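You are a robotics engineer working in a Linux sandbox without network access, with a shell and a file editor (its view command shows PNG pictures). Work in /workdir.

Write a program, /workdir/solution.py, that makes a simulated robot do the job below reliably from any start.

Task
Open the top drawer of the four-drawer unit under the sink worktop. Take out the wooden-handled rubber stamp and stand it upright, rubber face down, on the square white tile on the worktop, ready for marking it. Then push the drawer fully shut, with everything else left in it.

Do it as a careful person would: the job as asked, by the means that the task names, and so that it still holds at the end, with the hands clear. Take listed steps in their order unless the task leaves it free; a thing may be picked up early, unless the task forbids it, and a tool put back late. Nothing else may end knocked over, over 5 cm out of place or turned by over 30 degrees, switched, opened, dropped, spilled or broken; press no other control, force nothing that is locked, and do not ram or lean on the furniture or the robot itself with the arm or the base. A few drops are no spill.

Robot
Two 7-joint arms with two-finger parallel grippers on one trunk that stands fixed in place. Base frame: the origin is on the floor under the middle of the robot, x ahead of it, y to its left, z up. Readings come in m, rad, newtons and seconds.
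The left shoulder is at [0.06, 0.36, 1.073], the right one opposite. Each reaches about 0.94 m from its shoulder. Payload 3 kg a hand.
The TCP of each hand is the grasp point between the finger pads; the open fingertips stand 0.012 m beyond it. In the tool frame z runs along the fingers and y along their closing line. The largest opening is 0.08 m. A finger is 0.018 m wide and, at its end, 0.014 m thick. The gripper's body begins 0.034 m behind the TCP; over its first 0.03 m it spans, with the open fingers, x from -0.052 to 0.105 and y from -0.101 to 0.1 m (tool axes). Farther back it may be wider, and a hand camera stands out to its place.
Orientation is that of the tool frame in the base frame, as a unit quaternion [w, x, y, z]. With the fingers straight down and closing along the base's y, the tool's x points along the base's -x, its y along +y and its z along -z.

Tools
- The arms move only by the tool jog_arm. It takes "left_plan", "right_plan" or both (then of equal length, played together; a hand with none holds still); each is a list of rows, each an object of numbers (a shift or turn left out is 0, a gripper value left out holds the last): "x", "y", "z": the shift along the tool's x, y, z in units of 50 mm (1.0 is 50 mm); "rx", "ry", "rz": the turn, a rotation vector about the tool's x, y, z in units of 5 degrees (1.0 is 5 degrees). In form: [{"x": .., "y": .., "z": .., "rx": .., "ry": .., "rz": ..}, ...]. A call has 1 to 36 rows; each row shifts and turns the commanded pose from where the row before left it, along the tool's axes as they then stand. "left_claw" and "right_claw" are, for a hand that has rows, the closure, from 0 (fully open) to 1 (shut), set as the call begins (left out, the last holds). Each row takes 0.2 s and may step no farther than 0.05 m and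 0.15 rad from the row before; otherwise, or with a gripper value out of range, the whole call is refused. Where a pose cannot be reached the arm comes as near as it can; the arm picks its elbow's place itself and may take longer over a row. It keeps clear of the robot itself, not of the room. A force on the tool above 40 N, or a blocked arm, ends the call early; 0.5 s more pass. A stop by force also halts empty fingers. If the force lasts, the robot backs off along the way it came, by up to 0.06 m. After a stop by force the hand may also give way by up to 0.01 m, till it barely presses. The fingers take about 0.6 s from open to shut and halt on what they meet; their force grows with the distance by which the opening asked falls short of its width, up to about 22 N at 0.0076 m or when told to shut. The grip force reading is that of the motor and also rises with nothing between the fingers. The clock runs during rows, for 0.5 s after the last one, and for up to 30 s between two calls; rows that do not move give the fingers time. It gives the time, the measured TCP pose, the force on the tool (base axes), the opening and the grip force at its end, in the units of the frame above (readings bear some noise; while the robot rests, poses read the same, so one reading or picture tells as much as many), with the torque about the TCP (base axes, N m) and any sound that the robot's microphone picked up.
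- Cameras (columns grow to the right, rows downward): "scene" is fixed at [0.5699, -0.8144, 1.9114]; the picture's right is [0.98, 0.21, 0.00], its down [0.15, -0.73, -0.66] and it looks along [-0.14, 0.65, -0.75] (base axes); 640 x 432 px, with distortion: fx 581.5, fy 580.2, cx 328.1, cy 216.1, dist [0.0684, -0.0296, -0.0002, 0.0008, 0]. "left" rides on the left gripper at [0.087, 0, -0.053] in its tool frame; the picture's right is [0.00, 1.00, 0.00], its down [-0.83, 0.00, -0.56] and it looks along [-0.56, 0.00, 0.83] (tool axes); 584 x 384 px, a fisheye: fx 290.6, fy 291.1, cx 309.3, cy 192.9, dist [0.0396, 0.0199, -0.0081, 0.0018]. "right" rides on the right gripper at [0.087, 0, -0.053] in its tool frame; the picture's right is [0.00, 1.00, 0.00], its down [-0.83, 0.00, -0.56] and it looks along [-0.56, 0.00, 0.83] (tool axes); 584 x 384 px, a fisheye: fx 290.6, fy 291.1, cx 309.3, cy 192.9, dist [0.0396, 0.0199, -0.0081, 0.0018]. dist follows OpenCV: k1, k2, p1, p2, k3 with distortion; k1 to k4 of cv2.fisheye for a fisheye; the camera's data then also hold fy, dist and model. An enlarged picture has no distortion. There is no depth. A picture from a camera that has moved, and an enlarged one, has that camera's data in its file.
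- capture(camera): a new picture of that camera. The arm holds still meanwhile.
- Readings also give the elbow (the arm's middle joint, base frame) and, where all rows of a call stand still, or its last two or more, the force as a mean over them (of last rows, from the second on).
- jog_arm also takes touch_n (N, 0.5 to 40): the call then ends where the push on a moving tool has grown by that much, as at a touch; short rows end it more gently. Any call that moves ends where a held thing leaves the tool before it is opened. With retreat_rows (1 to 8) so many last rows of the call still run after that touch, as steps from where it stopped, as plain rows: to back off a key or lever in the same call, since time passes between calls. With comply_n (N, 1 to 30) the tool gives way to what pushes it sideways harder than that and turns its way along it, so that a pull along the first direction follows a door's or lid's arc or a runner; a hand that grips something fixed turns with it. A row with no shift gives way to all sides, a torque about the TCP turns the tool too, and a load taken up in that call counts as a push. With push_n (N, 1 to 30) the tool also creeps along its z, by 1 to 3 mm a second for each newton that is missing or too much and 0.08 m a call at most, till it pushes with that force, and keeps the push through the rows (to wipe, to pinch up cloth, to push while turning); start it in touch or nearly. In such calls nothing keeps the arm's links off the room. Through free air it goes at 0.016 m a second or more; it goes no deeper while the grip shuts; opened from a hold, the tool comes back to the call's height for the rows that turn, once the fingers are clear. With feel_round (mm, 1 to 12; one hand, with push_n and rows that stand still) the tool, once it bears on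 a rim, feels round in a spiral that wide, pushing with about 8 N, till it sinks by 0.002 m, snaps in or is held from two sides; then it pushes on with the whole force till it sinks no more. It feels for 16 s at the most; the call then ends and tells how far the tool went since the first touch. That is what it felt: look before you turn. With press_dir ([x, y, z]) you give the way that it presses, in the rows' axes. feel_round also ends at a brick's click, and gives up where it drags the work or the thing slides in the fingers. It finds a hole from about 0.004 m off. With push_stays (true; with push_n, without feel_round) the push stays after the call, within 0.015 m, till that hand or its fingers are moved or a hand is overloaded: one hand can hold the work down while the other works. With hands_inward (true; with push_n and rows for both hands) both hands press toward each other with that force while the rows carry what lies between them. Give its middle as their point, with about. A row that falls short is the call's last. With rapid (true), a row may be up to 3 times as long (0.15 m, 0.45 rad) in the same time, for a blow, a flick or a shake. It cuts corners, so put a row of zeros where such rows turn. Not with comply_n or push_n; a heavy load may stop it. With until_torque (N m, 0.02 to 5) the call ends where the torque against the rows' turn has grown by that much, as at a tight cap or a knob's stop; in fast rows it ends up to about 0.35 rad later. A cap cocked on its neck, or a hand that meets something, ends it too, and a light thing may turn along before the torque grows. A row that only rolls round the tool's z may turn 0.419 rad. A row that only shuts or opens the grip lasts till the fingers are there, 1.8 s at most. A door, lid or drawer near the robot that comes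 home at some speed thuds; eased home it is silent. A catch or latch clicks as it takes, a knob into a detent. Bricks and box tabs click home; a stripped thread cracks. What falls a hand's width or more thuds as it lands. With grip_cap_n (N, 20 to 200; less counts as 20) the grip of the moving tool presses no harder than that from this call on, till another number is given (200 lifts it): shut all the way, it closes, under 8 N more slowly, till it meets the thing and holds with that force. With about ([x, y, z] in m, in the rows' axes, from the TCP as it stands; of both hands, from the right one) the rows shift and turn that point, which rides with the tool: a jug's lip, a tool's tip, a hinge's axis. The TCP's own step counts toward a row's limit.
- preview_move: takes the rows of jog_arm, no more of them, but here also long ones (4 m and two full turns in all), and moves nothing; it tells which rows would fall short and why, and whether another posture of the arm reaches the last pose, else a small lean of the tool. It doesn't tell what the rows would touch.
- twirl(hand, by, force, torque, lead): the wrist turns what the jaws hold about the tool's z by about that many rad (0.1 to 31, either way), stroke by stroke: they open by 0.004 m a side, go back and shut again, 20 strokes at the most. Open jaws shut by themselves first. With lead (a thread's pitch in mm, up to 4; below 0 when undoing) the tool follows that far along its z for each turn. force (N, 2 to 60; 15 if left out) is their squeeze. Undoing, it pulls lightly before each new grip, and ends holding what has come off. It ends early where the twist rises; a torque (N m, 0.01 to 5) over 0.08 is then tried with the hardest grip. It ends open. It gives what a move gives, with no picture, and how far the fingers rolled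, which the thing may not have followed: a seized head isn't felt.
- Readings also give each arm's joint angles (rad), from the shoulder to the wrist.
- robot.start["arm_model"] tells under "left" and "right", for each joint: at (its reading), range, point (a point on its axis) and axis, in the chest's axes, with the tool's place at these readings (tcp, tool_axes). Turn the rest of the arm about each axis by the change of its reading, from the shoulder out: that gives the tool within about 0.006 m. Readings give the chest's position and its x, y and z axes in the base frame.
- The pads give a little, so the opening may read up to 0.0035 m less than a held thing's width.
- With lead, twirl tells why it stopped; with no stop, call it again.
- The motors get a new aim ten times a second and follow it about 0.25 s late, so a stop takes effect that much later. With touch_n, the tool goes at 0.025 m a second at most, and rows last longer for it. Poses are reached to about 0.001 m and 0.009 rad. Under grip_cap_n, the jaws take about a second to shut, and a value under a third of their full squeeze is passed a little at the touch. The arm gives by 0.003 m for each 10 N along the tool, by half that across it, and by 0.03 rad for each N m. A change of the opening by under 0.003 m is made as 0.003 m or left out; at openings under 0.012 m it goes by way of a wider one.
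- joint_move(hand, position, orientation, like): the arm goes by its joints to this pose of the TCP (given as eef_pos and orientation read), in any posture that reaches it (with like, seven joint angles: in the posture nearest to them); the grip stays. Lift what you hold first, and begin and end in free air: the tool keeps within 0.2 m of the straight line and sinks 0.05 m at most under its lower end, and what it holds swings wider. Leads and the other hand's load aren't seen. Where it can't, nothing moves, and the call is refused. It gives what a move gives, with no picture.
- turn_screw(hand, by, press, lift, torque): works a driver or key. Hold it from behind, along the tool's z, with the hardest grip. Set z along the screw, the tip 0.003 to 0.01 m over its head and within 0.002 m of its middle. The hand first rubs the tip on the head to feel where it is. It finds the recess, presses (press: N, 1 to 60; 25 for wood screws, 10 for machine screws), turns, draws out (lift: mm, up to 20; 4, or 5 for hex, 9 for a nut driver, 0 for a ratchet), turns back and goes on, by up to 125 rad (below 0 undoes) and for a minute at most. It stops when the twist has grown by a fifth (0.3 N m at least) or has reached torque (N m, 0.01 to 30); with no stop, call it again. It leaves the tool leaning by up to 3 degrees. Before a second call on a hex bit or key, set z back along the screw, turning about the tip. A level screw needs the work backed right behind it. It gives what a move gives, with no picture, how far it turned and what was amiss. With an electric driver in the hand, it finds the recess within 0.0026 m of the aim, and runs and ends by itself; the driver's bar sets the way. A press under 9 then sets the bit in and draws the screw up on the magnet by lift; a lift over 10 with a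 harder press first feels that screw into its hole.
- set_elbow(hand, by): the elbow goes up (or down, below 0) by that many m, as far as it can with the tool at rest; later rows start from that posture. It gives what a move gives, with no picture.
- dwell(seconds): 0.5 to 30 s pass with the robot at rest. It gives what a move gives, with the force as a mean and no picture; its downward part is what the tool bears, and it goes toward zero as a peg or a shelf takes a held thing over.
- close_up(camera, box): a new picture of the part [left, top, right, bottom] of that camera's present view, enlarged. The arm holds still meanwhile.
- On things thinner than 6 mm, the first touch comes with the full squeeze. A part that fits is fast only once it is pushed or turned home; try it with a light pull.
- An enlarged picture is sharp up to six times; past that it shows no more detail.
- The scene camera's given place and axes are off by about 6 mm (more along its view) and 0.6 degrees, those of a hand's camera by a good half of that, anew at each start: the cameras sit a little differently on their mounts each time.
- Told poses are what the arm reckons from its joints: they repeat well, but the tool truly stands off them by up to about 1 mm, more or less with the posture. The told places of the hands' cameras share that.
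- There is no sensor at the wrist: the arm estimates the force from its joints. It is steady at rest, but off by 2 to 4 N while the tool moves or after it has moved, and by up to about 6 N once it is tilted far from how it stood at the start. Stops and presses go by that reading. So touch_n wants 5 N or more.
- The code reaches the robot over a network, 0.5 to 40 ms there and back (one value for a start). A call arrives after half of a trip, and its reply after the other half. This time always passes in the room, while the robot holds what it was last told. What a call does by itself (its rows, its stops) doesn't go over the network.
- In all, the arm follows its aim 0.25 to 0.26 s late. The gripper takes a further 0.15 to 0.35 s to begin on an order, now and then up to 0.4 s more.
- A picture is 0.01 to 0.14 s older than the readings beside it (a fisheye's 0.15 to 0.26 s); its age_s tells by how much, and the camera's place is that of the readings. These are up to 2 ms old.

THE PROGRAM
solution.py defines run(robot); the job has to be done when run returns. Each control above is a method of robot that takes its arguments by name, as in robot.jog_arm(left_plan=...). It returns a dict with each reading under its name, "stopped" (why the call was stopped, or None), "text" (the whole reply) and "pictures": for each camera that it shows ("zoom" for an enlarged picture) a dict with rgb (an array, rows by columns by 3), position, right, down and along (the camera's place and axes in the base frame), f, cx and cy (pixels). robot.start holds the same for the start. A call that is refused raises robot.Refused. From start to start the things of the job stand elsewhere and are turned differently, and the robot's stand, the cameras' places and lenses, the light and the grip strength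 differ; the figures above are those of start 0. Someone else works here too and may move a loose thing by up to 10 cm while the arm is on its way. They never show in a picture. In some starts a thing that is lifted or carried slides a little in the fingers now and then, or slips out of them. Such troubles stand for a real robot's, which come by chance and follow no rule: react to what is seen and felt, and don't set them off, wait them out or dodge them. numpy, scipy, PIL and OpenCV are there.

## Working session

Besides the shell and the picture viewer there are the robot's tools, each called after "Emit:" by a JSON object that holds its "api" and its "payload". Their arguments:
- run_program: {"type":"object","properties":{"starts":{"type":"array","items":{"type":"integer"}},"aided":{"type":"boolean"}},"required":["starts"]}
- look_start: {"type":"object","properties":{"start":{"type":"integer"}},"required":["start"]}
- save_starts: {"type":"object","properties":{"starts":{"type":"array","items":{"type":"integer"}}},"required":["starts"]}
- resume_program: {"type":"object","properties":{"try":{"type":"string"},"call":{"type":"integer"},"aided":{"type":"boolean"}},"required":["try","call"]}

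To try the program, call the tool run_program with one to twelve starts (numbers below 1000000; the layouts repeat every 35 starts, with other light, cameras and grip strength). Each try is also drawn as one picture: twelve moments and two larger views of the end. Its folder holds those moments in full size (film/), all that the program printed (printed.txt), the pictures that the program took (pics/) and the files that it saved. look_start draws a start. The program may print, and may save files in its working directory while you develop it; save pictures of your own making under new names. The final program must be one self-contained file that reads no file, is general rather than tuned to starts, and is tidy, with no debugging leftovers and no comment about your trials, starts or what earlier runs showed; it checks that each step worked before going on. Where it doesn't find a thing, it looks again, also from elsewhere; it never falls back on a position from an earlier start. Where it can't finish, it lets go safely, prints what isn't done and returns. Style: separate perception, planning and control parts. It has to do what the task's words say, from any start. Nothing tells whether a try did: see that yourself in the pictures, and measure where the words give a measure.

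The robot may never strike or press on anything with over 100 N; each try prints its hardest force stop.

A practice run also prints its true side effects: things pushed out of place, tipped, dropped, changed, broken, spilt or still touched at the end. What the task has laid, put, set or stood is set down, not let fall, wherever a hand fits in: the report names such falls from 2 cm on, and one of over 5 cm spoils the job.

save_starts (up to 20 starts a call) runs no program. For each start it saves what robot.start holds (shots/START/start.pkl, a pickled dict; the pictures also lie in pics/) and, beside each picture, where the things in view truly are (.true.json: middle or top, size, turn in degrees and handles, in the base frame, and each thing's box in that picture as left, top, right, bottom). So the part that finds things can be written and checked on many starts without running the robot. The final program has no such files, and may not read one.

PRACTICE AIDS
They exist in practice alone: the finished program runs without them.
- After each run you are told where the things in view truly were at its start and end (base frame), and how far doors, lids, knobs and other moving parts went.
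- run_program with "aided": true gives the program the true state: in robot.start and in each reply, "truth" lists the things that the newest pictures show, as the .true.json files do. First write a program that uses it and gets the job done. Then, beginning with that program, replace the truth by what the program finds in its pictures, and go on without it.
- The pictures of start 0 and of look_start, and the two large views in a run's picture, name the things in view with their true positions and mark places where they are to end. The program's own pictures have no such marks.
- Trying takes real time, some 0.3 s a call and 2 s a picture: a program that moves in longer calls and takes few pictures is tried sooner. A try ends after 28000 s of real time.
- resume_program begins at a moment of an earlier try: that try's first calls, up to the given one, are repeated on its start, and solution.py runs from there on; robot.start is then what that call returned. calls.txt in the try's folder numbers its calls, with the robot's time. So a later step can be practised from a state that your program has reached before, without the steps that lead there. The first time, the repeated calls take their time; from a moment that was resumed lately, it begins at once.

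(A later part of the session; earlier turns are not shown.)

```bash
cd /workdir/dev && ls src && wc -l src/* && cat src/a_head.py src/b1_view.py
```

```text
a_head.py
b1_view.py
c1_arm.py
c2_drawer.py
d1_driver.py
  171 src/a_head.py
  148 src/b1_view.py
  224 src/c1_arm.py
   54 src/c2_drawer.py
  115 src/d1_driver.py
  712 total
"""Take the rubber stamp from the top drawer, stand it on the tile and shut the drawer.

Perception finds the counter, the tile, the stamp and the clutter in the hand cameras'
pictures. Planning picks arms, grips and paths that are in reach and clear of the room.
Control plays them and checks every step. Lengths are in m and angles in rad.
"""
import itertools
from collections import namedtuple

import cv2
import numpy as np
from scipy import ndimage, optimize
from scipy.spatial.transform import Rotation

HANDS = ("right", "left")
UP = np.array([0.0, 0.0, 1.0])

# Sizes of the furniture, in the counter frame: its origin is on the floor under the middle
# of the shut top drawer's handle, x runs into the counter and y to the left along it.
# A box is (lower corner, upper corner).
WORKTOP_Z = 0.91
WORKTOP_END = -0.235
SINK_RIM = 0.255
BAR_Z, BAR_RADIUS, BAR_HALF = 0.805, 0.006, 0.098
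DRAWER_FLOOR, DRAWER_HALF, DRAWER_FRONT = 0.767, 0.16, 0.07
WORKTOP = ((0.0, WORKTOP_END, 0.88), (0.63, 1.6, WORKTOP_Z))
FITTINGS = (
    WORKTOP,
    ((0.04, WORKTOP_END, 0.0), (0.63, 1.6, 0.735)),     # carcass under the top drawer
    ((0.04, 0.21, 0.0), (0.63, 1.6, 0.88)),             # cupboard beside it
    ((0.04, WORKTOP_END, 0.0), (0.63, -0.21, 0.88)),    # end panel
    ((-0.01, -0.1, 0.2), (0.04, 0.1, 0.668)),           # handles of the lower drawers
    ((0.62, -2.0, 0.0), (0.8, 2.0, 2.5)),               # wall
    ((0.37, -0.15, 1.36), (0.63, 1.6, 1.7)),            # shelf
    ((0.3, 0.35, 0.9), (0.63, 0.7, 1.3)),               # tap
)
DRAWER_PANEL = ((0.04, -0.21, 0.73), (0.058, 0.21, 0.872))
DRAWER_HANDLE = ((-BAR_RADIUS, -BAR_HALF, BAR_Z - BAR_RADIUS), (0.04, BAR_HALF, BAR_Z + BAR_RADIUS))
DRAWER_BODY = (
    DRAWER_PANEL,
    ((0.058, -0.172, 0.755), (DRAWER_FRONT, 0.172, 0.845)),
    ((0.058, DRAWER_HALF, 0.755), (0.55, 0.172, 0.845)),
    ((0.058, -0.172, 0.755), (0.55, -DRAWER_HALF, 0.845)),
)
DRAWER_BOTTOM = ((0.058, -0.172, 0.7), (0.55, 0.172, DRAWER_FLOOR))

TILE_SIDE = 0.1
TILE_Z = WORKTOP_Z + 0.007

# The stamp's frame has its origin in the middle of the rubber face, x along the block's
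# long side and z up the handle.
STAMP_BLOCK = ((-0.03, -0.015, 0.003), (0.03, 0.015, 0.021))
STAMP_PROFILE = ((0.021, 0.0085), (0.036, 0.006), (0.052, 0.0113), (0.061, 0.0134),
                 (0.068, 0.0128), (0.072, 0.0105), (0.074, 0.007))     # height, radius
KNOB_HEIGHT, KNOB_RADIUS = 0.061, 0.0135

# The robot: its platform and mast in the base frame, a hand in its tool frame.
ROBOT_BODY = (((-0.25, -0.5, 0.7), (0.17, 0.5, 0.74)), ((-0.25, -0.05, 0.74), (-0.14, 0.05, 1.9)))
PALM = ((-0.026, -0.102, -0.112), (0.026, 0.102, -0.034))
HAND_BODY = (
    PALM,
    ((-0.054, -0.018, -0.083), (-0.026, 0.018, -0.044)),
    ((0.026, -0.007, -0.1), (0.08, 0.007, -0.068)),       # camera stalk
    ((0.076, -0.015, -0.085), (0.112, 0.015, -0.049)),    # camera
    ((-0.036, -0.093, -0.153), (0.036, -0.03, -0.112)),
)
PAD_AHEAD, TIP_AHEAD = 0.003, 0.012     # of the TCP: the pads' middle, the fingertips
MAX_GAP = 0.08


class Failure(Exception):
    """A step did not work."""


# ======================================================================================
# Geometry
# ======================================================================================

class Pose(namedtuple("Pose", "p R")):
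    """A frame: its origin and its axes (as columns)."""

    def out(self, points):
        """Points of this frame, told in its parent's."""
        return np.asarray(points, float) @ self.R.T + self.p

    def into(self, points):
        """Points of the parent frame, told in this one."""
        return (np.asarray(points, float) - self.p) @ self.R

    def times(self, other):
        return Pose(self.out(other.p), self.R @ other.R)

    def inverse(self):
        return Pose(-self.p @ self.R, self.R.T)

    def shifted(self, by):
        return Pose(self.p + by, self.R)

    def toward(self, other, share):
        turn = rotation_vector(self.R.T @ other.R)
        return Pose(self.p + share * (other.p - self.p), self.R @ rotation(share * turn))

    def apart(self, other):
        """Distance and angle to another pose."""
        return (np.linalg.norm(other.p - self.p),
                np.linalg.norm(rotation_vector(self.R.T @ other.R)))


def rotation(vector):
    return Rotation.from_rotvec(vector).as_matrix()


def rotation_vector(matrix):
    return Rotation.from_matrix(matrix).as_rotvec()


def about_z(angle):
    return rotation([0.0, 0.0, angle])


def level_pose(x, y, z, yaw):
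    return Pose(np.array([x, y, z], float), about_z(yaw))


def heading(vector):
    return np.arctan2(vector[1], vector[0])


def other_hand(hand):
    return HANDS[1 - HANDS.index(hand)]


def fingers_down(yaw=0.0, lean=0.0):
    """Tool axes with the fingers down; a positive lean swings them away from the camera."""
    return about_z(yaw) @ rotation([0.0, -lean, 0.0]) @ np.diag([-1.0, 1.0, -1.0])


def box_corners(box, grow=0.0):
    low, high = np.array(box[0]) - grow, np.array(box[1]) + grow
    return np.array(list(itertools.product(*zip(low, high))))


def box_surface(box, spacing):
    """A lattice of points on a box's faces."""
    axes = [np.linspace(a, b, int(np.ceil((b - a) / spacing)) + 1) for a, b in zip(*box)]
    points = np.stack(np.meshgrid(*axes), -1).reshape(-1, 3)
    return points[(np.isclose(points, box[0]) | np.isclose(points, box[1])).any(1)]


def box_distance(points, box):
    """Signed distance from points to a box."""
    beyond = np.maximum(np.array(box[0], points.dtype) - points, points - np.array(box[1], points.dtype))
    outside = np.maximum(beyond, 0)
    return np.sqrt(np.einsum("...i,...i", outside, outside)) + np.minimum(beyond.max(-1), 0)


def slid_out(box, opening):
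    """A box of the drawer, with the drawer open by so much."""
    return tuple((x - opening, y, z) for x, y, z in box)


def finger_boxes(gap):
    """The two fingertips, then the two finger roots, in the tool frame."""
    boxes = []
    for near, far, back, front in ((0.0, 0.014, -0.006, TIP_AHEAD), (0.008, 0.028, -0.034, -0.006)):
        for side in (1, -1):
            low, high = sorted((side * (gap / 2 + near), side * (gap / 2 + far)))
            boxes.append(((-0.01, low, back), (0.01, high, front)))
    return boxes


# ======================================================================================
# Perception
# ======================================================================================

class Grid:
    """A level raster in some frame; rows run along its x and columns along its y."""

    def __init__(self, frame, xs, ys, z, step):
        self.frame, self.z, self.step = frame, z, step
        self.x, self.y = np.arange(*xs, step), np.arange(*ys, step)
        self.shape = (len(self.x), len(self.y))

    def local(self, rows, columns):
        rows, columns = np.broadcast_arrays(rows, columns)
        return np.stack([self.x[0] + rows * self.step, self.y[0] + columns * self.step,
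                         np.full(rows.shape, self.z)], -1)

    def points(self):
        return self.frame.out(self.local(*np.indices(self.shape)))


class View:
    """One picture of a hand's camera, with the geometry of its rays.

    mount is the correction to the told camera pose (a shift and a rotation vector in the
    camera's axes). It is shared by all views of that camera.
    """

    def __init__(self, picture, tool, gap, mount):
        self.rgb = np.asarray(picture["rgb"])
        u, _, vt = np.linalg.svd(np.array([picture[k] for k in ("right", "down", "along")], float).T)
        self.told = Pose(np.array(picture["position"], float), u @ vt)
        self.focal = np.array([picture["f"], picture.get("fy", picture["f"])], float)
        self.centre = np.array([picture["cx"], picture["cy"]], float)
        self.fisheye = np.array(picture["dist"], float) if picture.get("model") == "fisheye" else None
        self.tool, self.gap, self.mount = tool, gap, mount
        self.size = np.array(self.rgb.shape[1::-1])

    def camera(self, mount=None):
        mount = self.mount if mount is None else mount
        return self.told.times(Pose(mount[:3], rotation(mount[3:])))

    def _stretch(self, angle):
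        return np.polyval([*self.fisheye[::-1], 1.0], angle * angle)

    def project(self, points):
        return self.project_own(self.camera().into(points))

    def project_own(self, local):
        """Pixels of points given in the camera's own axes."""
        if self.fisheye is None:
            flat = local[..., :2] / np.maximum(local[..., 2:], 1e-3)
        else:
            radius = np.maximum(np.linalg.norm(local[..., :2], axis=-1, keepdims=True), 1e-9)
            angle = np.arctan2(radius, local[..., 2:])
            flat = local[..., :2] / radius * angle * self._stretch(angle)
        return flat * self.focal + self.centre

    def own_rays(self, pixels):
        flat = (np.asarray(pixels, float) - self.centre) / self.focal
        if self.fisheye is None:
            rays = np.concatenate([flat, np.ones_like(flat[..., :1])], -1)
            return rays / np.linalg.norm(rays, axis=-1, keepdims=True)
        angle = radius = np.maximum(np.linalg.norm(flat, axis=-1, keepdims=True), 1e-9)
        for _ in range(8):
            angle = radius / self._stretch(angle)
        return np.concatenate([flat / radius * np.sin(angle), np.cos(angle)], -1)

    def at_height(self, pixels, z, mount=None):
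        """Where the rays of these pixels meet a level plane."""
        camera = self.camera(mount)
        rays = self.own_rays(pixels) @ camera.R.T
        return camera.p + rays * (z - camera.p[2]) / np.minimum(rays[..., 2:], -1e-3)

    def usable(self, hidden=()):
        """Mask of the pixels not covered by the hand itself or by the (frame, box) pairs given."""
        mask = np.ones(self.rgb.shape[:2], np.uint8)
        own = [(self.tool, box) for box in (PALM, *finger_boxes(self.gap))]
        for frame, box in [*own, *hidden]:
            grown = (np.array(box[0]) - 0.004, np.array(box[1]) + 0.004)
            local = self.camera().into(frame.out(box_surface(grown, 0.03)))
            local = local[local[:, 2] > 0.01]
            if len(local) < 3:
                continue
            pixels = np.clip(self.project_own(local), -2e4, 2e4)
            cv2.fillConvexPoly(mask, cv2.convexHull(pixels.astype(np.int32)), 0)
        if self.fisheye is not None:
            rows, columns = np.indices(mask.shape)
            mask[np.hypot(columns - self.centre[0], rows - self.centre[1]) > 1.08 * self.focal[0]] = 0
        return mask

    def sample(self, points, hidden=()):
        """Colours at a raster of points, and where they are really seen."""
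        pixels = self.project(points).astype(np.float32)
        colours = cv2.remap(self.rgb.astype(np.float32), pixels, None, cv2.INTER_LINEAR,
                            borderMode=cv2.BORDER_REPLICATE)
        return colours, cv2.remap(self.usable(hidden), pixels, None, cv2.INTER_NEAREST) > 0


def blur(image, sigma):
    return cv2.GaussianBlur(image.astype(np.float32), (0, 0), sigma)


def shrunk(mask, by):
    return ndimage.minimum_filter(mask, 2 * by + 1)


def turned_raster(image, angle):
    """A raster seen in axes turned by angle about its middle, and the map back to its (column, row)."""
    middle = ((image.shape[1] - 1) / 2, (image.shape[0] - 1) / 2)
    back = cv2.getRotationMatrix2D(middle, np.degrees(angle), 1.0)
    flags = cv2.INTER_LINEAR | cv2.WARP_INVERSE_MAP
    return cv2.warpAffine(image, back, image.shape[1::-1], flags=flags), back


def edge_from(slope, length, before):
    """How well an edge begins at each cell and runs on along the row for so many cells."""
    ahead = cv2.blur(slope, (length, 1), anchor=(0, 0), borderType=cv2.BORDER_CONSTANT)
    behind = cv2.blur(slope, (before, 1), anchor=(before - 1, 0), borderType=cv2.BORDER_CONSTANT)
    return np.maximum(ahead - np.maximum(behind, 0), 0)


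def find_counter(views):
    """The counter frame, roughly, from the bright worktop's front right corner; or None."""
    grid = Grid(level_pose(0, 0, 0, 0), (0.0, 1.4), (-0.7, 0.7), WORKTOP_Z, 0.004)
    slopes, weight = np.zeros((2, *grid.shape), np.float32), np.zeros(grid.shape, np.float32)
    for view in views:
        colours, seen = view.sample(grid.points())
        grey = blur((colours.mean(2) / 255) ** 2, 1.5)
        seen = shrunk(seen, 3)
        slopes += np.gradient(grey) * seen
        weight += seen
    slopes /= np.maximum(weight, 1)
    best = (0.0, None)
    for yaw in np.radians(np.arange(-75, 76, 1.5)):
        c, s = np.cos(yaw), np.sin(yaw)
        inward, back = turned_raster(np.clip((c * slopes[0] + s * slopes[1]) / 0.1, -1, 1), yaw)
        leftward, _ = turned_raster(np.clip((c * slopes[1] - s * slopes[0]) / 0.1, -1, 1), yaw)
        score = edge_from(inward, 110, 40) * edge_from(leftward.T, 70, 40).T
        row, column = np.unravel_index(score.argmax(), score.shape)
        if score[row, column] > best[0]:
            corner = grid.local(*(back @ [column, row, 1])[::-1])
            best = (score[row, column], level_pose(*corner[:2], 0.0, yaw))
    if best[0] < 0.15:
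        return None
    return best[1].times(level_pose(0, -WORKTOP_END, 0, 0))
```

```bash
cd /workdir/dev && cat src/c1_arm.py src/c2_drawer.py src/d1_driver.py
```

```text
# ======================================================================================
# Planning
# ======================================================================================

class Arm:
    """Kinematics of one arm, for many postures (rows of seven angles) at once."""

    REST = np.array([0.15, -0.3, 0.1, 2.1, 0.0, 1.3, 0.25])     # elbow up, fingers down
    BALL_RADII = np.array([0.075, 0.075, 0.085, 0.07, 0.07, 0.065, 0.05, 0.05, 0.048, 0.048, 0.048])

    def __init__(self, start, hand):
        model = start["arm_model"][hand]
        chest = Pose(np.array(start["chest position"], float), np.array(start["chest axes"], float).T)
        self.at = np.array(model["at"], float)
        self.low, self.high = np.array(model["range"], float).T
        self.pivots = chest.out(model["point"])
        axes = np.array(model["axis"], float) @ chest.R.T
        self.axes = axes / np.linalg.norm(axes, axis=1, keepdims=True)
        u, _, vt = np.linalg.svd(np.array(model["tool_axes"], float).T)
        self.tool = chest.times(Pose(np.array(model["tcp"], float), u @ vt))
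        self.shoulder = self.pivots[1]

    def forward(self, q):
        """TCP positions, tool axes, and each joint's pivot and axis."""
        turn, shift = np.tile(np.eye(3), (len(q), 1, 1)), np.zeros((len(q), 3))
        pivots, axes = [], []
        for joint in range(7):
            pivots.append(turn @ self.pivots[joint] + shift)
            axes.append(turn @ self.axes[joint])
            turn = turn @ rotation(np.outer(q[:, joint] - self.at[joint], self.axes[joint]))
            shift = pivots[-1] - turn @ self.pivots[joint]
        return turn @ self.tool.p + shift, turn @ self.tool.R, np.stack(pivots, 1), np.stack(axes, 1)

    def solve(self, poses, q, rounds=12, ease=0.0):
        """Postures near q for these poses, and which of them arrive.

        With ease, the spare freedom is used to get the joints away from their ends.
        """
        p, R = np.array([pose.p for pose in poses]), np.array([pose.R for pose in poses])
        q = np.array(np.broadcast_to(q, (len(p), 7)), float)
        middle, half = (self.low + self.high) / 2, (self.high - self.low) / 2
        for done in range(rounds + 1):
            tcp, tool, pivots, axes = self.forward(q)
            error = np.hstack([p - tcp, 0.3 * rotation_vector(R @ tool.transpose(0, 2, 1))])
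            if done == rounds:
                break
            columns = np.concatenate([np.cross(axes, tcp[:, None] - pivots), 0.3 * axes], 2)
            jacobian = columns.transpose(0, 2, 1)
            inverse = columns @ np.linalg.inv(jacobian @ columns + 2e-4 * np.eye(6))
            step = (inverse @ error[..., None])[..., 0]
            if ease and done < rounds - 8:
                wish = -ease * ((q - middle) / half) ** 5 / half
                wish[:, 2] -= 0.1 * q[:, 2]
                step += wish - (inverse @ jacobian @ wish[..., None])[..., 0]
            step *= np.minimum(1, 0.4 / np.maximum(np.abs(step).max(1, keepdims=True), 1e-9))
            q = np.clip(q + step, self.low, self.high)
        return q, np.linalg.norm(error, axis=1) < 0.001

    def settle(self, poses, seeds=()):
        """The freest elbow-up posture found for each pose, and its freedom (below 0: none)."""
        best, most = np.tile(self.REST, (len(poses), 1)), np.full(len(poses), -1.0)
        rolled = [self.REST + roll * np.eye(7)[6] for roll in (1.0, -2.4)]
        for seed in (*seeds, *rolled):
            q, arrived = self.solve(poses, seed, rounds=40, ease=1.0)
            freedom = np.where(arrived & (np.abs(q[:, 2]) < 1.3), self.freedom(q), -1.0)
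            better = freedom > most + 0.02
            best[better], most[better] = q[better], freedom[better]
        return best, most

    def freedom(self, q):
        """Angle left to the nearest joint end, or to the elbow's full stretch."""
        return np.minimum(np.minimum(q - self.low, self.high - q).min(1), q[:, 3] - 0.47)

    def balls(self, q):
        """Centres of balls (of BALL_RADII) that cover the links, from shoulder to flange."""
        tcp, tool, pivots, axes = self.forward(q)
        shoulder, upper, elbow, wrist = (pivots[:, joint] for joint in (1, 2, 3, 4))
        forearm = axes[:, 4] * np.sign(np.sum(axes[:, 4] * (elbow - wrist), 1, keepdims=True))
        return np.stack([(shoulder + upper) / 2, 0.15 * shoulder + 0.85 * upper, elbow,
                         wrist + 0.26 * forearm, wrist + 0.14 * forearm, wrist,
                         wrist + 0.06 * axes[:, 5], wrist - 0.06 * axes[:, 5],
                         *(tcp - back * tool[:, :, 2] for back in (0.245, 0.19, 0.14))], 1)

    def pedestal(self):
        """Centres of balls (of radius 0.08) that cover the arm's fixed foot and shoulder."""
        return self.shoulder - np.outer([0.0, 0.09, 0.18, 0.27], UP)


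class Room:
    """The counter with its drawer and clutter, as obstacles."""

    UNSURVEYED = (((0.0, WORKTOP_END, 0.9), (0.63, 1.6, 1.02)), ((0.35, WORKTOP_END, 0.9), (0.63, 1.6, 1.15)))

    def __init__(self, counter):
        self.counter = counter
        self.opening = 0.0
        self.clutter = None

    def distance(self, points, handle=True):
        """Distance from points of the base frame to the nearest obstacle."""
        local = self.counter.into(points).astype(np.float32)
        drawer = (*DRAWER_BODY, DRAWER_BOTTOM, *([DRAWER_HANDLE] if handle else []))
        boxes = [*FITTINGS, *(slid_out(box, self.opening) for box in drawer)]
        if self.clutter is None:
            return np.min([box_distance(local, box) for box in (*boxes, *self.UNSURVEYED)], 0)
        return np.minimum(np.min([box_distance(local, box) for box in boxes], 0), self.clutter.distance(local))

    def opened(self, opening):
        room = Room(self.counter)
        room.opening, room.clutter = opening, self.clutter
        return room


# A tool pose with the posture to hold it in.
Target = namedtuple("Target", "pose q")
# A way to hold the handle: which finger is on top, the hand's yaw, its place along the
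# bar, and its pitch once the drawer is well out.
Hold = namedtuple("Hold", "hand side yaw along pitch")

HANDLE_GAP = 0.042


class Planner:
    """Chooses tool poses, postures and paths. It reads the robot's state and moves nothing."""

    def __init__(self, start, state):
        self.arms = {hand: Arm(start, hand) for hand in HANDS}
        self.state = state
        self.room = None
        self.body = np.vstack([box_surface(box, 0.016) for box in HAND_BODY])

    # ---- clearances ----

    def hand_points(self, poses, gap):
        local = np.vstack([self.body, *(box_surface(box, 0.015) for box in finger_boxes(gap))])
        return np.array([pose.out(local) for pose in poses])

    def hand_clearance(self, poses, gap, room=None, handle=True):
        return (room or self.room).distance(self.hand_points(poses, gap), handle).min(1)

    def arm_clearance(self, hand, poses, q, room=None):
        """Clearance of the links from the room, and of links and hand from the robot itself."""
        arm, radii = self.arms[hand], Arm.BALL_RADII
        other = other_hand(hand)
        balls = arm.balls(q)
        corners = np.vstack([box_corners(box) for box in (*HAND_BODY, *finger_boxes(MAX_GAP))])
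        points = np.concatenate([balls, [pose.out(corners) for pose in poses]], 1)
        sizes = np.r_[radii, np.zeros(len(corners))]
        least = np.min([(box_distance(points, box) - sizes).min(1) for box in ROBOT_BODY], 0)
        theirs = np.vstack([self.arms[other].balls(self.state.joints(other)[None])[0],
                            self.arms[other].pedestal(),
                            self.state.tool(other).out([[0.0, 0.0, -0.06]])])
        gaps = np.linalg.norm(points[:, :, None] - theirs, axis=3) - np.r_[radii, [0.08] * 4, 0.12]
        least = np.minimum(least, (gaps.min(2) - sizes).min(1))
        own = np.linalg.norm(points[:, 5:, None] - arm.pedestal(), axis=3).min(2) - 0.08 - sizes[5:]
        least = np.minimum(least, own.min(1))
        room = room or self.room
        return np.minimum(least, (room.distance(balls) - radii).min(1)) if room else least

    def clearance(self, hand, poses, q, gap=MAX_GAP):
        least = self.arm_clearance(hand, poses, q)
        return np.minimum(least, self.hand_clearance(poses, gap)) if self.room else least

    # ---- moves through free air ----

    def target(self, hand, pose, seeds=()):
        q, freedom = self.arms[hand].settle([pose], seeds)
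        return Target(pose, q[0]) if freedom[0] > 0.05 else None

    def home(self, hand, outward=0.0, lean=0.0):
        """A pose high in front of the arm's own shoulder, swung outward by that angle."""
        shoulder = self.arms[hand].shoulder
        yaw = outward * np.sign(shoulder[1])
        position = shoulder + about_z(yaw) @ [0.33, 0.0, 0.22]
        return self.target(hand, Pose(position, fingers_down(yaw, lean)))

    def sweep_clearance(self, hand, first, last):
        """Least clearance while the joints go evenly from one posture to another."""
        q = np.linspace(first, last, 16)[1:]
        tcp, tool, _, _ = self.arms[hand].forward(q)
        return self.clearance(hand, list(map(Pose, tcp, tool)), q, self.state.gap(hand)).min()

    def route(self, hand, goal):
        """Targets that take the arm by its joints to the goal, clear of everything; or None."""
        here = Target(self.state.tool(hand), self.state.joints(hand))
        needed = min(0.025, self.clearance(hand, [here.pose], here.q[None], self.state.gap(hand))[0] - 0.002)

        def above(target, by):
            q, arrived = self.arms[hand].solve([target.pose.shifted(by)], target.q, rounds=20)
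            return Target(target.pose.shifted(by), q[0]) if arrived[0] else None

        lift = np.array([-0.03, 0.0, 0.12])
        leave, arrive, home = above(here, lift), above(goal, lift), self.home(hand)
        for stops in ([], [leave], [arrive], [leave, arrive], [home], [leave, home], [home, arrive],
                      [leave, home, arrive]):
            chain = [here, *stops, goal]
            if all(stop is not None for stop in stops) and all(
                    self.sweep_clearance(hand, a.q, b.q) > needed for a, b in zip(chain, chain[1:])):
                return chain[1:]
        return None

    def looks(self, hand, point, distance, azimuth, zenith, roll=0.0):
        """Targets that aim the hand's camera at a point, the nearest to the wished view first.

        The camera looks along the azimuth and leans by zenith from straight down.
        """
        wishes, poses = [], []
        for farther, aside, flatter, rolled in itertools.product(
                (0.0, 0.06, 0.13, 0.22), (0.0, 0.3, -0.3, 0.6, -0.6), (0.0, 0.2, -0.2, 0.4, 0.6), (0.0, 0.35, -0.35)):
            axes = (about_z(azimuth + aside) @ rotation([0.0, -zenith - flatter, 0.0])
                    @ np.array([[0.0, 1.0, 0.0], [1.0, 0.0, 0.0], [0.0, 0.0, -1.0]]) @ about_z(roll + rolled))
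            camera = Pose(point - (distance + farther) * axes[:, 2], axes)
            poses.append(camera.times(self.state.camera_on_tool[hand].inverse()))
            wishes.append(5 * farther + abs(aside) + 1.5 * abs(flatter) + 1.2 * abs(rolled))
        q, freedom = self.arms[hand].settle(poses)
        cost = np.array(wishes) + 2 * np.maximum(0.35 - freedom, 0)
        for i in np.argsort(cost):
            if freedom[i] > 0.15 and self.clearance(hand, [poses[i]], q[[i]])[0] > 0.04:
                yield Target(poses[i], q[i])

    def bearing(self, hand, point):
        """The azimuth of a point as seen from the arm's shoulder."""
        return heading(point - self.arms[hand].shoulder)

    # ---- the drawer ----

    def handle_pose(self, hold, opening):
        """The tool pose that holds the handle with the drawer open by so much.

        The worktop's edge allows only a level hand on the shut drawer. Farther out the hand
        may roll up about the bar, which keeps it off the robot's platform.
        """
        pitch = np.interp(opening, (0.04, 0.16), (0.08, hold.pitch))
        level = np.array([[0.0, 0.0, 1.0], [hold.side, 0.0, 0.0], [0.0, hold.side, 0.0]])
        axes = rotation([0.0, pitch, 0.0]) @ about_z(hold.yaw) @ level
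        grip = np.array([-opening, hold.along, BAR_Z])
        return self.room.counter.times(Pose(grip - PAD_AHEAD * axes[:, 2], axes))

    def handle_approach(self, hold, opening):
        """The poses from free air down to the handle."""
        grip = self.handle_pose(hold, opening)
        back = grip.shifted(-np.interp(opening, (0.0, 0.1), (0.065, 0.035)) * grip.R[:, 2])
        return [back.shifted(0.2 * UP), back.shifted(0.1 * UP), back, grip]

    def widest_opening(self):
        """How far the drawer can come out without nearing the robot's platform."""
        corners = np.vstack([box_corners(DRAWER_PANEL), box_corners(DRAWER_HANDLE)])
        spare = self.room.counter.out(corners)[:, 0].min() - ROBOT_BODY[0][1][0] - 0.04
        return min(spare / self.room.counter.R[0, 0], 0.42)

    def handle_holds(self, hand, first, last):
        """(cost, hold, entry target) for the ways this arm can slide the drawer so, the best first."""
        arm = self.arms[hand]
        holds = [Hold(hand, *choice) for choice in itertools.product(
            (1, -1), (0.0, 0.25, -0.25, 0.5, -0.5), (0.0, 0.04, -0.04), (0.08, 0.78))]
        seeds = [[1.0, 0.7, -0.1, 2.0, -2.0, 1.2, roll] for roll in (1.3, -1.7)]
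        entries = [self.handle_approach(hold, first) for hold in holds]
        exits = [self.handle_approach(hold, last) for hold in holds]
        stages = [(first, [entry[i] for entry in entries]) for i in (0, 1, 2)]
        stages += [(opening, [self.handle_pose(hold, opening) for hold in holds])
                   for opening in np.linspace(first, last, 9)]
        stages += [(last, [leave[i] for leave in exits]) for i in (2, 1, 0)]
        q, freedom = arm.settle(stages[3][1], seeds)
        for _, poses in stages[2::-1]:
            q, _ = arm.solve(poses, q)
        entry_q, hand_room, arm_room = q, np.inf, np.inf
        for opening, poses in stages:
            room = self.room.opened(opening)
            q, arrived = arm.solve(poses, q)
            freedom = np.minimum(freedom, np.where(arrived, arm.freedom(q), -1.0))
            hand_room = np.minimum(hand_room, self.hand_clearance(poses, HANDLE_GAP, room, handle=False))
            arm_room = np.minimum(arm_room, self.arm_clearance(hand, poses, q, room))
        cost = (2 * np.maximum(0.5 - freedom, 0) + 60 * np.maximum(0.016 - hand_room, 0)
                + 20 * np.maximum(0.05 - arm_room, 0)
                + [0.4 * abs(hold.yaw) + 2 * abs(hold.along) + 0.2 * hold.pitch for hold in holds])
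        sound = (freedom > 0.12) & (hand_room > 0.006) & (arm_room > 0.012)
        return [(cost[i], holds[i], Target(entries[i][0], entry_q[i])) for i in np.argsort(cost) if sound[i]]


# ======================================================================================
# Control
# ======================================================================================

class Driver:
    """The robot's calls, and its latest readings."""

    def __init__(self, robot):
        self.robot = robot
        self.readings = dict(robot.start)
        self.mounts = {hand: np.zeros(6) for hand in HANDS}
        self.camera_on_tool = {
            hand: self.tool(hand).inverse().times(self.view(hand, robot.start["pictures"][hand]).told)
            for hand in HANDS}

    def call(self, name, **arguments):
        try:
            reply = getattr(self.robot, name)(**arguments)
        except self.robot.Refused as refusal:
            raise Failure(f"{name} was refused: {refusal}") from None
        self.readings.update(reply)
        return reply

    # ---- readings ----

    def tool(self, hand):
        turn = Rotation.from_quat(np.roll(self.readings[f"{hand}_orientation"], -1))
        return Pose(np.array(self.readings[f"{hand}_eef_pos"], float), turn.as_matrix())

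    def joints(self, hand):
        return np.array(self.readings[f"{hand}_joint angles"], float)

    def gap(self, hand):
        return self.readings[f"{hand}_finger_gap"]

    def force(self, hand):
        return np.array(self.readings[f"{hand}_force"], float)

    # ---- pictures ----

    def view(self, hand, picture):
        return View(picture, self.tool(hand), self.gap(hand), self.mounts[hand])

    def capture(self, hand):
        return self.view(hand, self.call("capture", camera=hand)["pictures"][hand])

    def close_up(self, hand, points):
        """An enlarged picture that takes in these points, as far as the camera sees them."""
        lens = self.view(hand, self.robot.start["pictures"][hand])
        lens.told = self.tool(hand).times(self.camera_on_tool[hand])
        pixels = np.clip(lens.project(points), 0, lens.size)
        half = np.clip(np.ptp(pixels, axis=0).max() / 2 + 6, 45, lens.size.min() / 2)
        middle = np.clip((pixels.min(0) + pixels.max(0)) / 2, half, lens.size - half)
        box = [int(value) for value in (*(middle - half), *(middle + half))]
        return self.view(hand, self.call("close_up", camera=hand, box=box)["pictures"]["zoom"])

    # ---- motion ----

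    def rows(self, hand, path, speed):
        """Rows of jog_arm that lead through the poses of a path at about that speed."""
        rows, last = [], self.tool(hand)
        for goal in path:
            begin = last
            length, angle = begin.apart(goal)
            count = max(1, int(np.ceil(max(length / (0.2 * speed), angle / 0.11))))
            for share in np.arange(1, count + 1) / count:
                pose = begin.toward(goal, share)
                step = last.inverse().times(pose)
                numbers = np.r_[step.p / 0.05, np.degrees(rotation_vector(step.R)) / 5]
                rows.append(dict(zip(("x", "y", "z", "rx", "ry", "rz"), map(float, numbers))))
                last = pose
        return rows

    def in_reach(self, hand, path):
        reply = self.call("preview_move", **{f"{hand}_plan": self.rows(hand, path, 0.25)[:36]})
        return "fall short" not in reply["text"]

    def jog(self, hand, path, speed=0.15, **options):
        """Lead the tool through the poses of a path. Tells why it stopped early, or None."""
        rows = self.rows(hand, path, speed)
        for first in range(0, len(rows), 36):
            stopped = self.call("jog_arm", **{f"{hand}_plan": rows[first:first + 36]}, **options)["stopped"]
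            if stopped:
                return stopped
        return None

    def check_arrival(self, hand, pose, within):
        length, angle = self.tool(hand).apart(pose)
        if length > within or angle > 0.06:
            raise Failure(f"the {hand} hand ended {1000 * length:.0f} mm and {angle:.2f} rad off its goal")

    def move(self, hand, path, speed=0.15, within=0.004, **options):
        """Like jog, but the tool has to arrive."""
        stopped = self.jog(hand, path, speed, **options)
        if stopped:
            raise Failure(f"the {hand} hand was stopped: {stopped}")
        self.check_arrival(hand, path[-1], within)

    def swing(self, hand, target):
        """Go to a target by the joints."""
        quaternion = np.roll(Rotation.from_matrix(target.pose.R).as_quat(), 1)
        reply = self.call("joint_move", hand=hand, position=target.pose.p.tolist(),
                          orientation=quaternion.tolist(), like=target.q.tolist())
        if reply["stopped"]:
            raise Failure(f"the {hand} hand was stopped: {reply['stopped']}")
        self.check_arrival(hand, target.pose, 0.01)

    def set_gap(self, hand, gap, **options):
        """Open or shut the fingers and wait for them. Tells the gap that they reach."""
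        closure = float(np.clip(1 - gap / MAX_GAP, 0, 1))
        self.call("jog_arm", **{f"{hand}_plan": [{}] * 3, f"{hand}_claw": closure}, **options)
        return self.gap(hand)
```

```bash
cd /workdir/dev && cat > build.sh <<'EOF'
#!/bin/bash
# usage: build.sh [extra files appended]
cd /workdir/dev
cat src/*.py "$@" > /workdir/solution.py
python3 -m py_compile /workdir/solution.py && wc -l /workdir/solution.py
rm -rf /workdir/__pycache__
EOF
chmod +x build.sh && ./build.sh e5.py && nproc && free -g
```

```text
762 /workdir/solution.py
2
               total        used        free      shared  buff/cache   available
Mem:               3           0           3           0           0           3
Swap:              0           0           0
```

Emit:
{"api": "run_program", "payload": {"starts": [0,3,16,9], "aided": true}}

```text
start 0: the program ran to its end; ended at 62 s after 39 calls; force stops 0; side effects: none; picture: runs/008_start0/film.png
truly, at the start (base frame, m): top worktop drawer middle [0.751, 0.276, 0.788], slid to 0.0 (shut 0.0, open 0.475); blank tile middle [0.697, 0.066, 0.913], turned -123.0 degrees; sponge middle [0.55, 0.296, 0.926]; water spray trigger middle [0.811, 0.5, 1.09], turned to -0.0 degrees (shut 0.0, open 20.0)
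truly, at the end (base frame, m): top worktop drawer middle [0.534, 0.058, 0.788], slid to 0.3074 (shut 0.0, open 0.475); rubber stamp middle [0.385, 0.037, 0.804], turned 79.0 degrees; blank tile middle [0.697, 0.066, 0.913], turned -123.0 degrees; ink pad middle [0.545, -0.057, 0.776], turned -45.0 degrees; marker pen middle [0.482, 0.092, 0.777], turned -35.0 degrees; pencil middle [0.546, 0.155, 0.771], turned -50.0 degrees; sponge middle [0.55, 0.296, 0.926]; masking tape middle [0.701, 0.099, 0.78], turned -135.0 degrees
truly, parts that move: top worktop drawer slides from 0 (shut) to 475 (open) mm: 0 at the start, 0 to 307.4 on the way, 307.4 at the end; water spray trigger turns from 0 (shut) to 20 (open) degrees: -0 at the start, -0 to -0 on the way, -0 at the end; tap spout turns from 0 (shut) to 60 (open) degrees: 0 at the start, 0 to 0 on the way, 0 at the end; second worktop drawer slides from 0 (shut) to 475 (open) mm: 0 at the start, 0 to 0 on the way, 0 at the end; third worktop drawer slides from 0 (shut) to 475 (open) mm: 0 at the start, 0 to 0 on the way, 0 at the end
0.31 22 (np.float64(0.5767812547683716), Hold(hand='left', side=1, yaw=0.0, along=0.0, pitch=0.78))
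via 2
True every row is in reach
0.0118 0.0118 21.8 [ 4.4  0.9 -1.9] [2.3 4.3 5.2] [-1.1  6.8 12.7] [0.35, 0.36, -0.1]

start 3: the program crashed; ended at 51 s after 31 calls; force stops 0; side effects: sink u3 drawer4 is still touched; picture: runs/008_start3/film.png
truly, at the start (base frame, m): top worktop drawer middle [0.826, -0.286, 0.788], slid to 0.0 (shut 0.0, open 0.475); blank tile middle [0.624, -0.308, 0.913], turned -85.0 degrees; sponge middle [0.698, -0.13, 0.926]
truly, at the end (base frame, m): top worktop drawer middle [0.529, -0.286, 0.788], slid to 0.2971 (shut 0.0, open 0.475); rubber stamp middle [0.39, -0.168, 0.804], turned 125.0 degrees; blank tile middle [0.624, -0.308, 0.913], turned -85.0 degrees; ink pad middle [0.474, -0.396, 0.776], turned -90.0 degrees; marker pen middle [0.534, -0.246, 0.777], turned -80.0 degrees; pencil middle [0.624, -0.246, 0.771], turned -95.0 degrees; masking tape middle [0.694, -0.396, 0.78], turned 180.0 degrees
truly, parts that move: top worktop drawer slides from 0 (shut) to 475 (open) mm: 0 at the start, 0 to 297.1 on the way, 297.1 at the end; water spray trigger turns from 0 (shut) to 20 (open) degrees: -0 at the start, -0 to -0 on the way, -0 at the end; second worktop drawer slides from 0 (shut) to 475 (open) mm: 0 at the start, 0 to 0 on the way, 0 at the end; third worktop drawer slides from 0 (shut) to 475 (open) mm: 0 at the start, 0 to 0 on the way, 0 at the end
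posture off [ 0.07   0.089 -0.22   1.63   0.335  1.546 -0.136] [-0.084  0.084 -0.057  1.634  0.322  1.539 -0.124]
0.31 3 (np.float64(1.5069552841421854), Hold(hand='left', side=-1, yaw=-0.25, along=0.0, pitch=0.78))
via 2
False left hand would fall short: row 27, 28, 29, 30, 31, 32 (row 27: the arm would meet the robot's body; short by 0.008 m and 0.0 rad; no clear posture reaches the last pose from here)
Traceback (most recent call last):
  File "solution.py", line 749, in run
    d.move(h,pull[k:k+5],0.06,within=0.008);F.append(d.force(h))
    ~~~~~~^^^^^^^^^^^^^^^^^^^^^^^^^^^^^^^^^
  File "solution.py", line 695, in move
    self.check_arrival(hand, path[-1], within)
    ~~~~~~~~~~~~~~~~~~^^^^^^^^^^^^^^^^^^^^^^^^
  File "solution.py", line 688, in check_arrival
    raise Failure(f"the {hand} hand ended {1000 * length:.0f} mm and {angle:.2f} rad off its goal")
<run_path>.Failure: the left hand ended 10 mm and 0.01 rad off its goal

start 16: the program crashed; ended at 54 s after 33 calls; force stops 0; side effects: none; picture: runs/008_start16/film.png
truly, at the start (base frame, m): top worktop drawer middle [0.876, -0.186, 0.788], slid to 0.0 (shut 0.0, open 0.475); blank tile middle [0.929, -0.048, 0.913], turned -52.0 degrees; sponge middle [0.748, -0.03, 0.926]
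truly, at the end (base frame, m): top worktop drawer middle [0.569, -0.186, 0.788], slid to 0.3075 (shut 0.0, open 0.475); rubber stamp middle [0.457, -0.155, 0.804], turned -3.0 degrees; blank tile middle [0.929, -0.048, 0.913], turned -52.0 degrees; ink pad middle [0.513, -0.298, 0.776], turned -90.0 degrees; marker pen middle [0.574, -0.148, 0.777], turned -80.0 degrees; pencil middle [0.664, -0.148, 0.771], turned -95.0 degrees
truly, parts that move: top worktop drawer slides from 0 (shut) to 475 (open) mm: 0 at the start, 0 to 307.5 on the way, 307.5 at the end; water spray trigger turns from 0 (shut) to 20 (open) degrees: -0 at the start, -0 to -0 on the way, -0 at the end; second worktop drawer slides from 0 (shut) to 475 (open) mm: 0 at the start, 0 to 0 on the way, 0 at the end; third worktop drawer slides from 0 (shut) to 475 (open) mm: 0 at the start, 0 to 0 on the way, 0 at the end
0.31 14 (np.float64(0.5767812547683716), Hold(hand='left', side=1, yaw=0.0, along=0.0, pitch=0.78))
False left hand would fall short: row 28, 29, 30, 31 (row 28: the arm would meet the other arm; short by 0.023 m and 0.0 rad; another posture of the arm reaches the last pose)
0.0117 0.0119 43.0 [ 4.1 -5.7  1.5] [ 4.7 -1.5  2.8] [ 5.  -3.4  8.7] [0.18, -0.05, -0.33]
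Traceback (most recent call last):
  File "solution.py", line 751, in run
    d.set_gap(h,HANDLE_GAP);d.move(h,ex[1:2],0.06);d.move(h,ex[2:]);pl.room.opening=L
                                                   ~~~~~~^^^^^^^^^^
  File "solution.py", line 695, in move
    self.check_arrival(hand, path[-1], within)
    ~~~~~~~~~~~~~~~~~~^^^^^^^^^^^^^^^^^^^^^^^^
  File "solution.py", line 688, in check_arrival
    raise Failure(f"the {hand} hand ended {1000 * length:.0f} mm and {angle:.2f} rad off its goal")
<run_path>.Failure: the left hand ended 175 mm and 0.01 rad off its goal

start 9: the program ran to its end; ended at 64 s after 39 calls; force stops 0; side effects: none; picture: runs/008_start9/film.png
truly, at the start (base frame, m): top worktop drawer middle [1.026, 0.063, 0.788], slid to 0.0 (shut 0.0, open 0.475); blank tile middle [0.857, -0.095, 0.913], turned 41.0 degrees; sponge middle [0.898, 0.22, 0.926]
truly, at the end (base frame, m): top worktop drawer middle [0.716, 0.063, 0.788], slid to 0.3103 (shut 0.0, open 0.475); rubber stamp middle [0.597, 0.126, 0.804], turned 69.0 degrees; blank tile middle [0.857, -0.095, 0.913], turned 41.0 degrees; ink pad middle [0.633, -0.026, 0.776], turned -90.0 degrees; marker pen middle [0.694, 0.124, 0.777], turned -80.0 degrees; pencil middle [0.784, 0.124, 0.771], turned -95.0 degrees; sponge middle [0.898, 0.22, 0.926]; masking tape middle [0.854, -0.026, 0.78], turned 180.0 degrees
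truly, parts that move: top worktop drawer slides from 0 (shut) to 475 (open) mm: 0 at the start, 0 to 310.3 on the way, 310.3 at the end; water spray trigger turns from 0 (shut) to 20 (open) degrees: -0 at the start, -0 to -0 on the way, -0 at the end; second worktop drawer slides from 0 (shut) to 475 (open) mm: 0 at the start, 0 to 0 on the way, 0 at the end; third worktop drawer slides from 0 (shut) to 475 (open) mm: 0 at the start, 0 to 0 on the way, 0 at the end
0.31 70 (np.float64(0.18746631440288247), Hold(hand='right', side=-1, yaw=0.0, along=0.0, pitch=0.08))
via 2
True every row is in reach
0.0118 0.0118 40.9 [5.5 1.  0.1] [ 4.  -3.5  0.1] [ 2.8 -2.  -0.3] [0.02, -0.02, -0.31]
```

View /workdir/runs/008_start3/film.png

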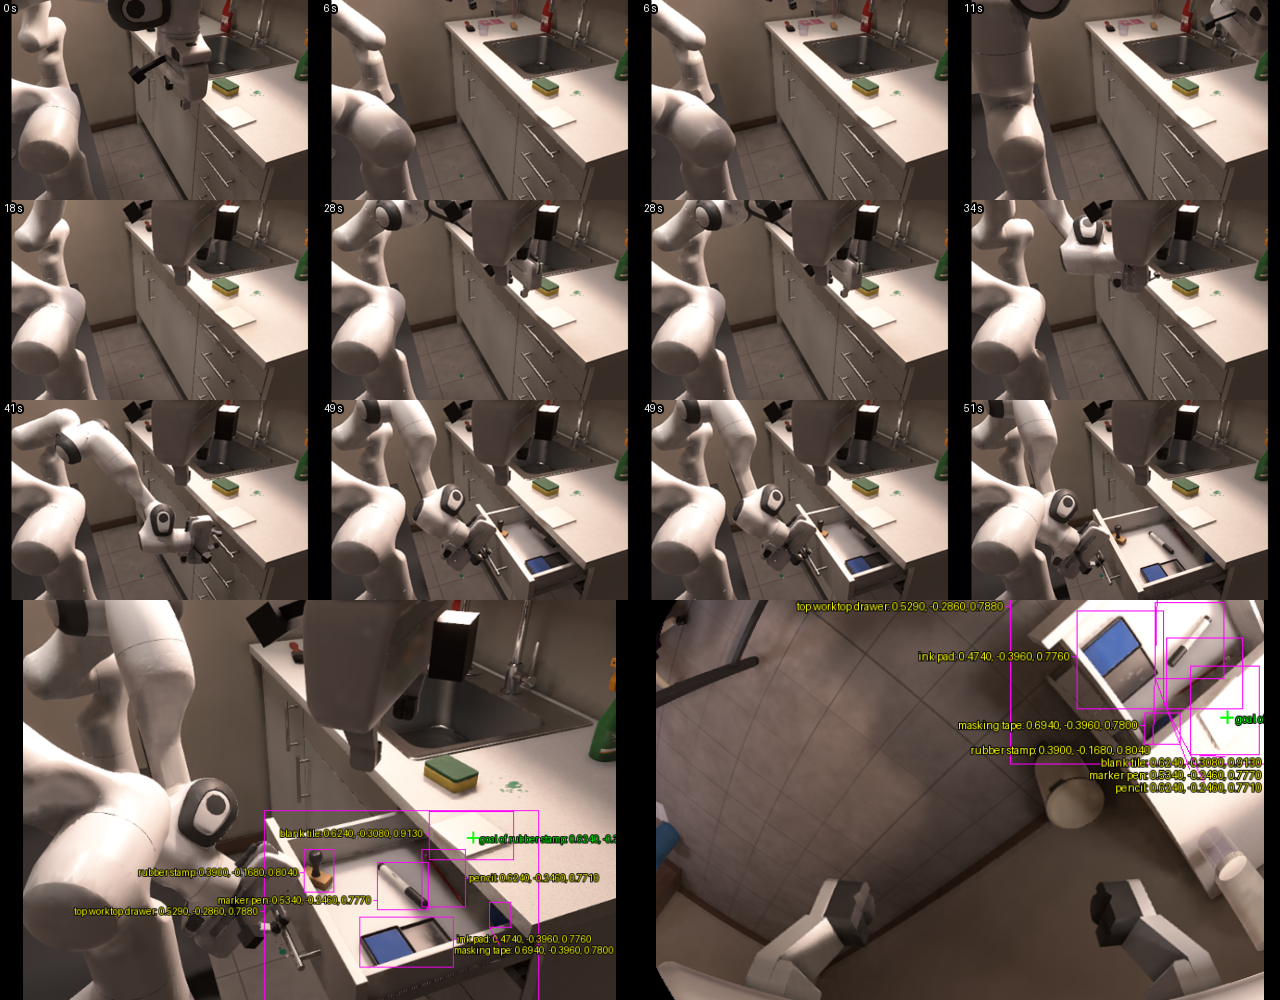

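View /workdir/runs/008_start16/film.png

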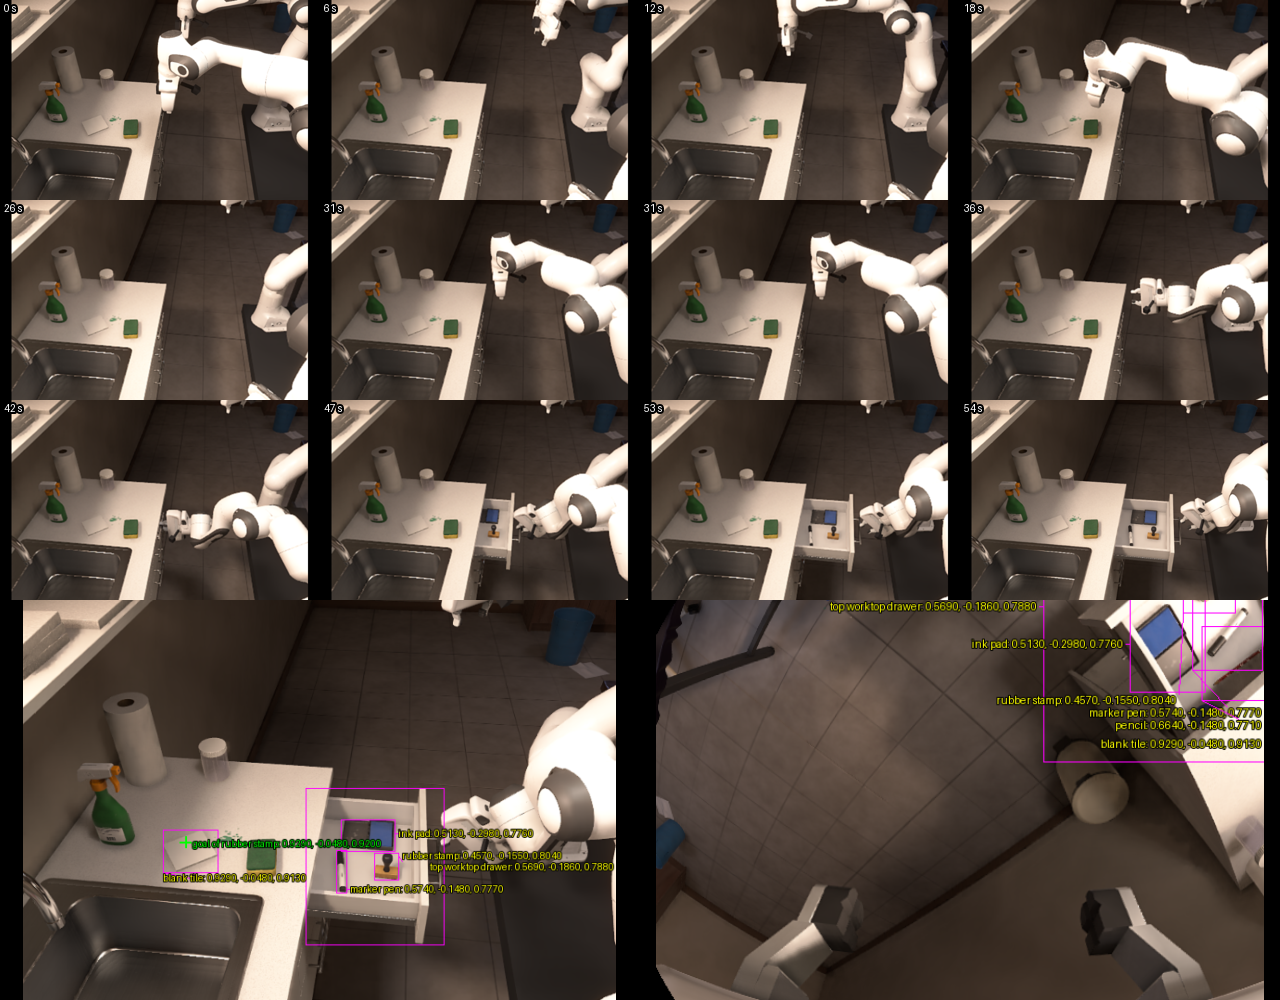

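```bash
cd /workdir && tail -5 runs/008_start16/calls.txt | cut -c1-300; tail -3 runs/008_start3/calls.txt | cut -c1-300; ls runs/008_start16 runs/008_start16/pics
cd dev; cat > e6.py <<'EOF'
def run(robot):
    np.set_printoptions(precision=3,suppress=True,linewidth=200)
    s=robot.start
    print(s['text'][:1500]); print([k for k in s]); print(hasattr(robot,'Refused'))
    r=robot.preview_move(left_plan=[{'z':-0.5,'x':0.5}]*4);print(r['text'])
EOF
./build.sh e6.py
```

```text
29 46.9 s jog_arm
30 49.4 s jog_arm
31 51.8 s jog_arm
32 52.9 s jog_arm
33 53.8 s jog_arm
29 46.1 s jog_arm
30 48.6 s jog_arm
31 51.2 s jog_arm
runs/008_start16:
calls.txt
film
film.png
pics
printed.txt
solution.py

runs/008_start16/pics:
000_left.json
000_left.png
000_right.json
000_right.png
000_scene.json
000_scene.png
002_right.json
002_right.png
004_left.json
004_left.png
008_zoom.json
008_zoom.png
010_zoom.json
010_zoom.png
013_zoom.json
013_zoom.png
017_zoom.json
017_zoom.png
019_zoom.json
019_zoom.png
021_zoom.json
021_zoom.png
026_zoom.json
026_zoom.png
717 /workdir/solution.py
```

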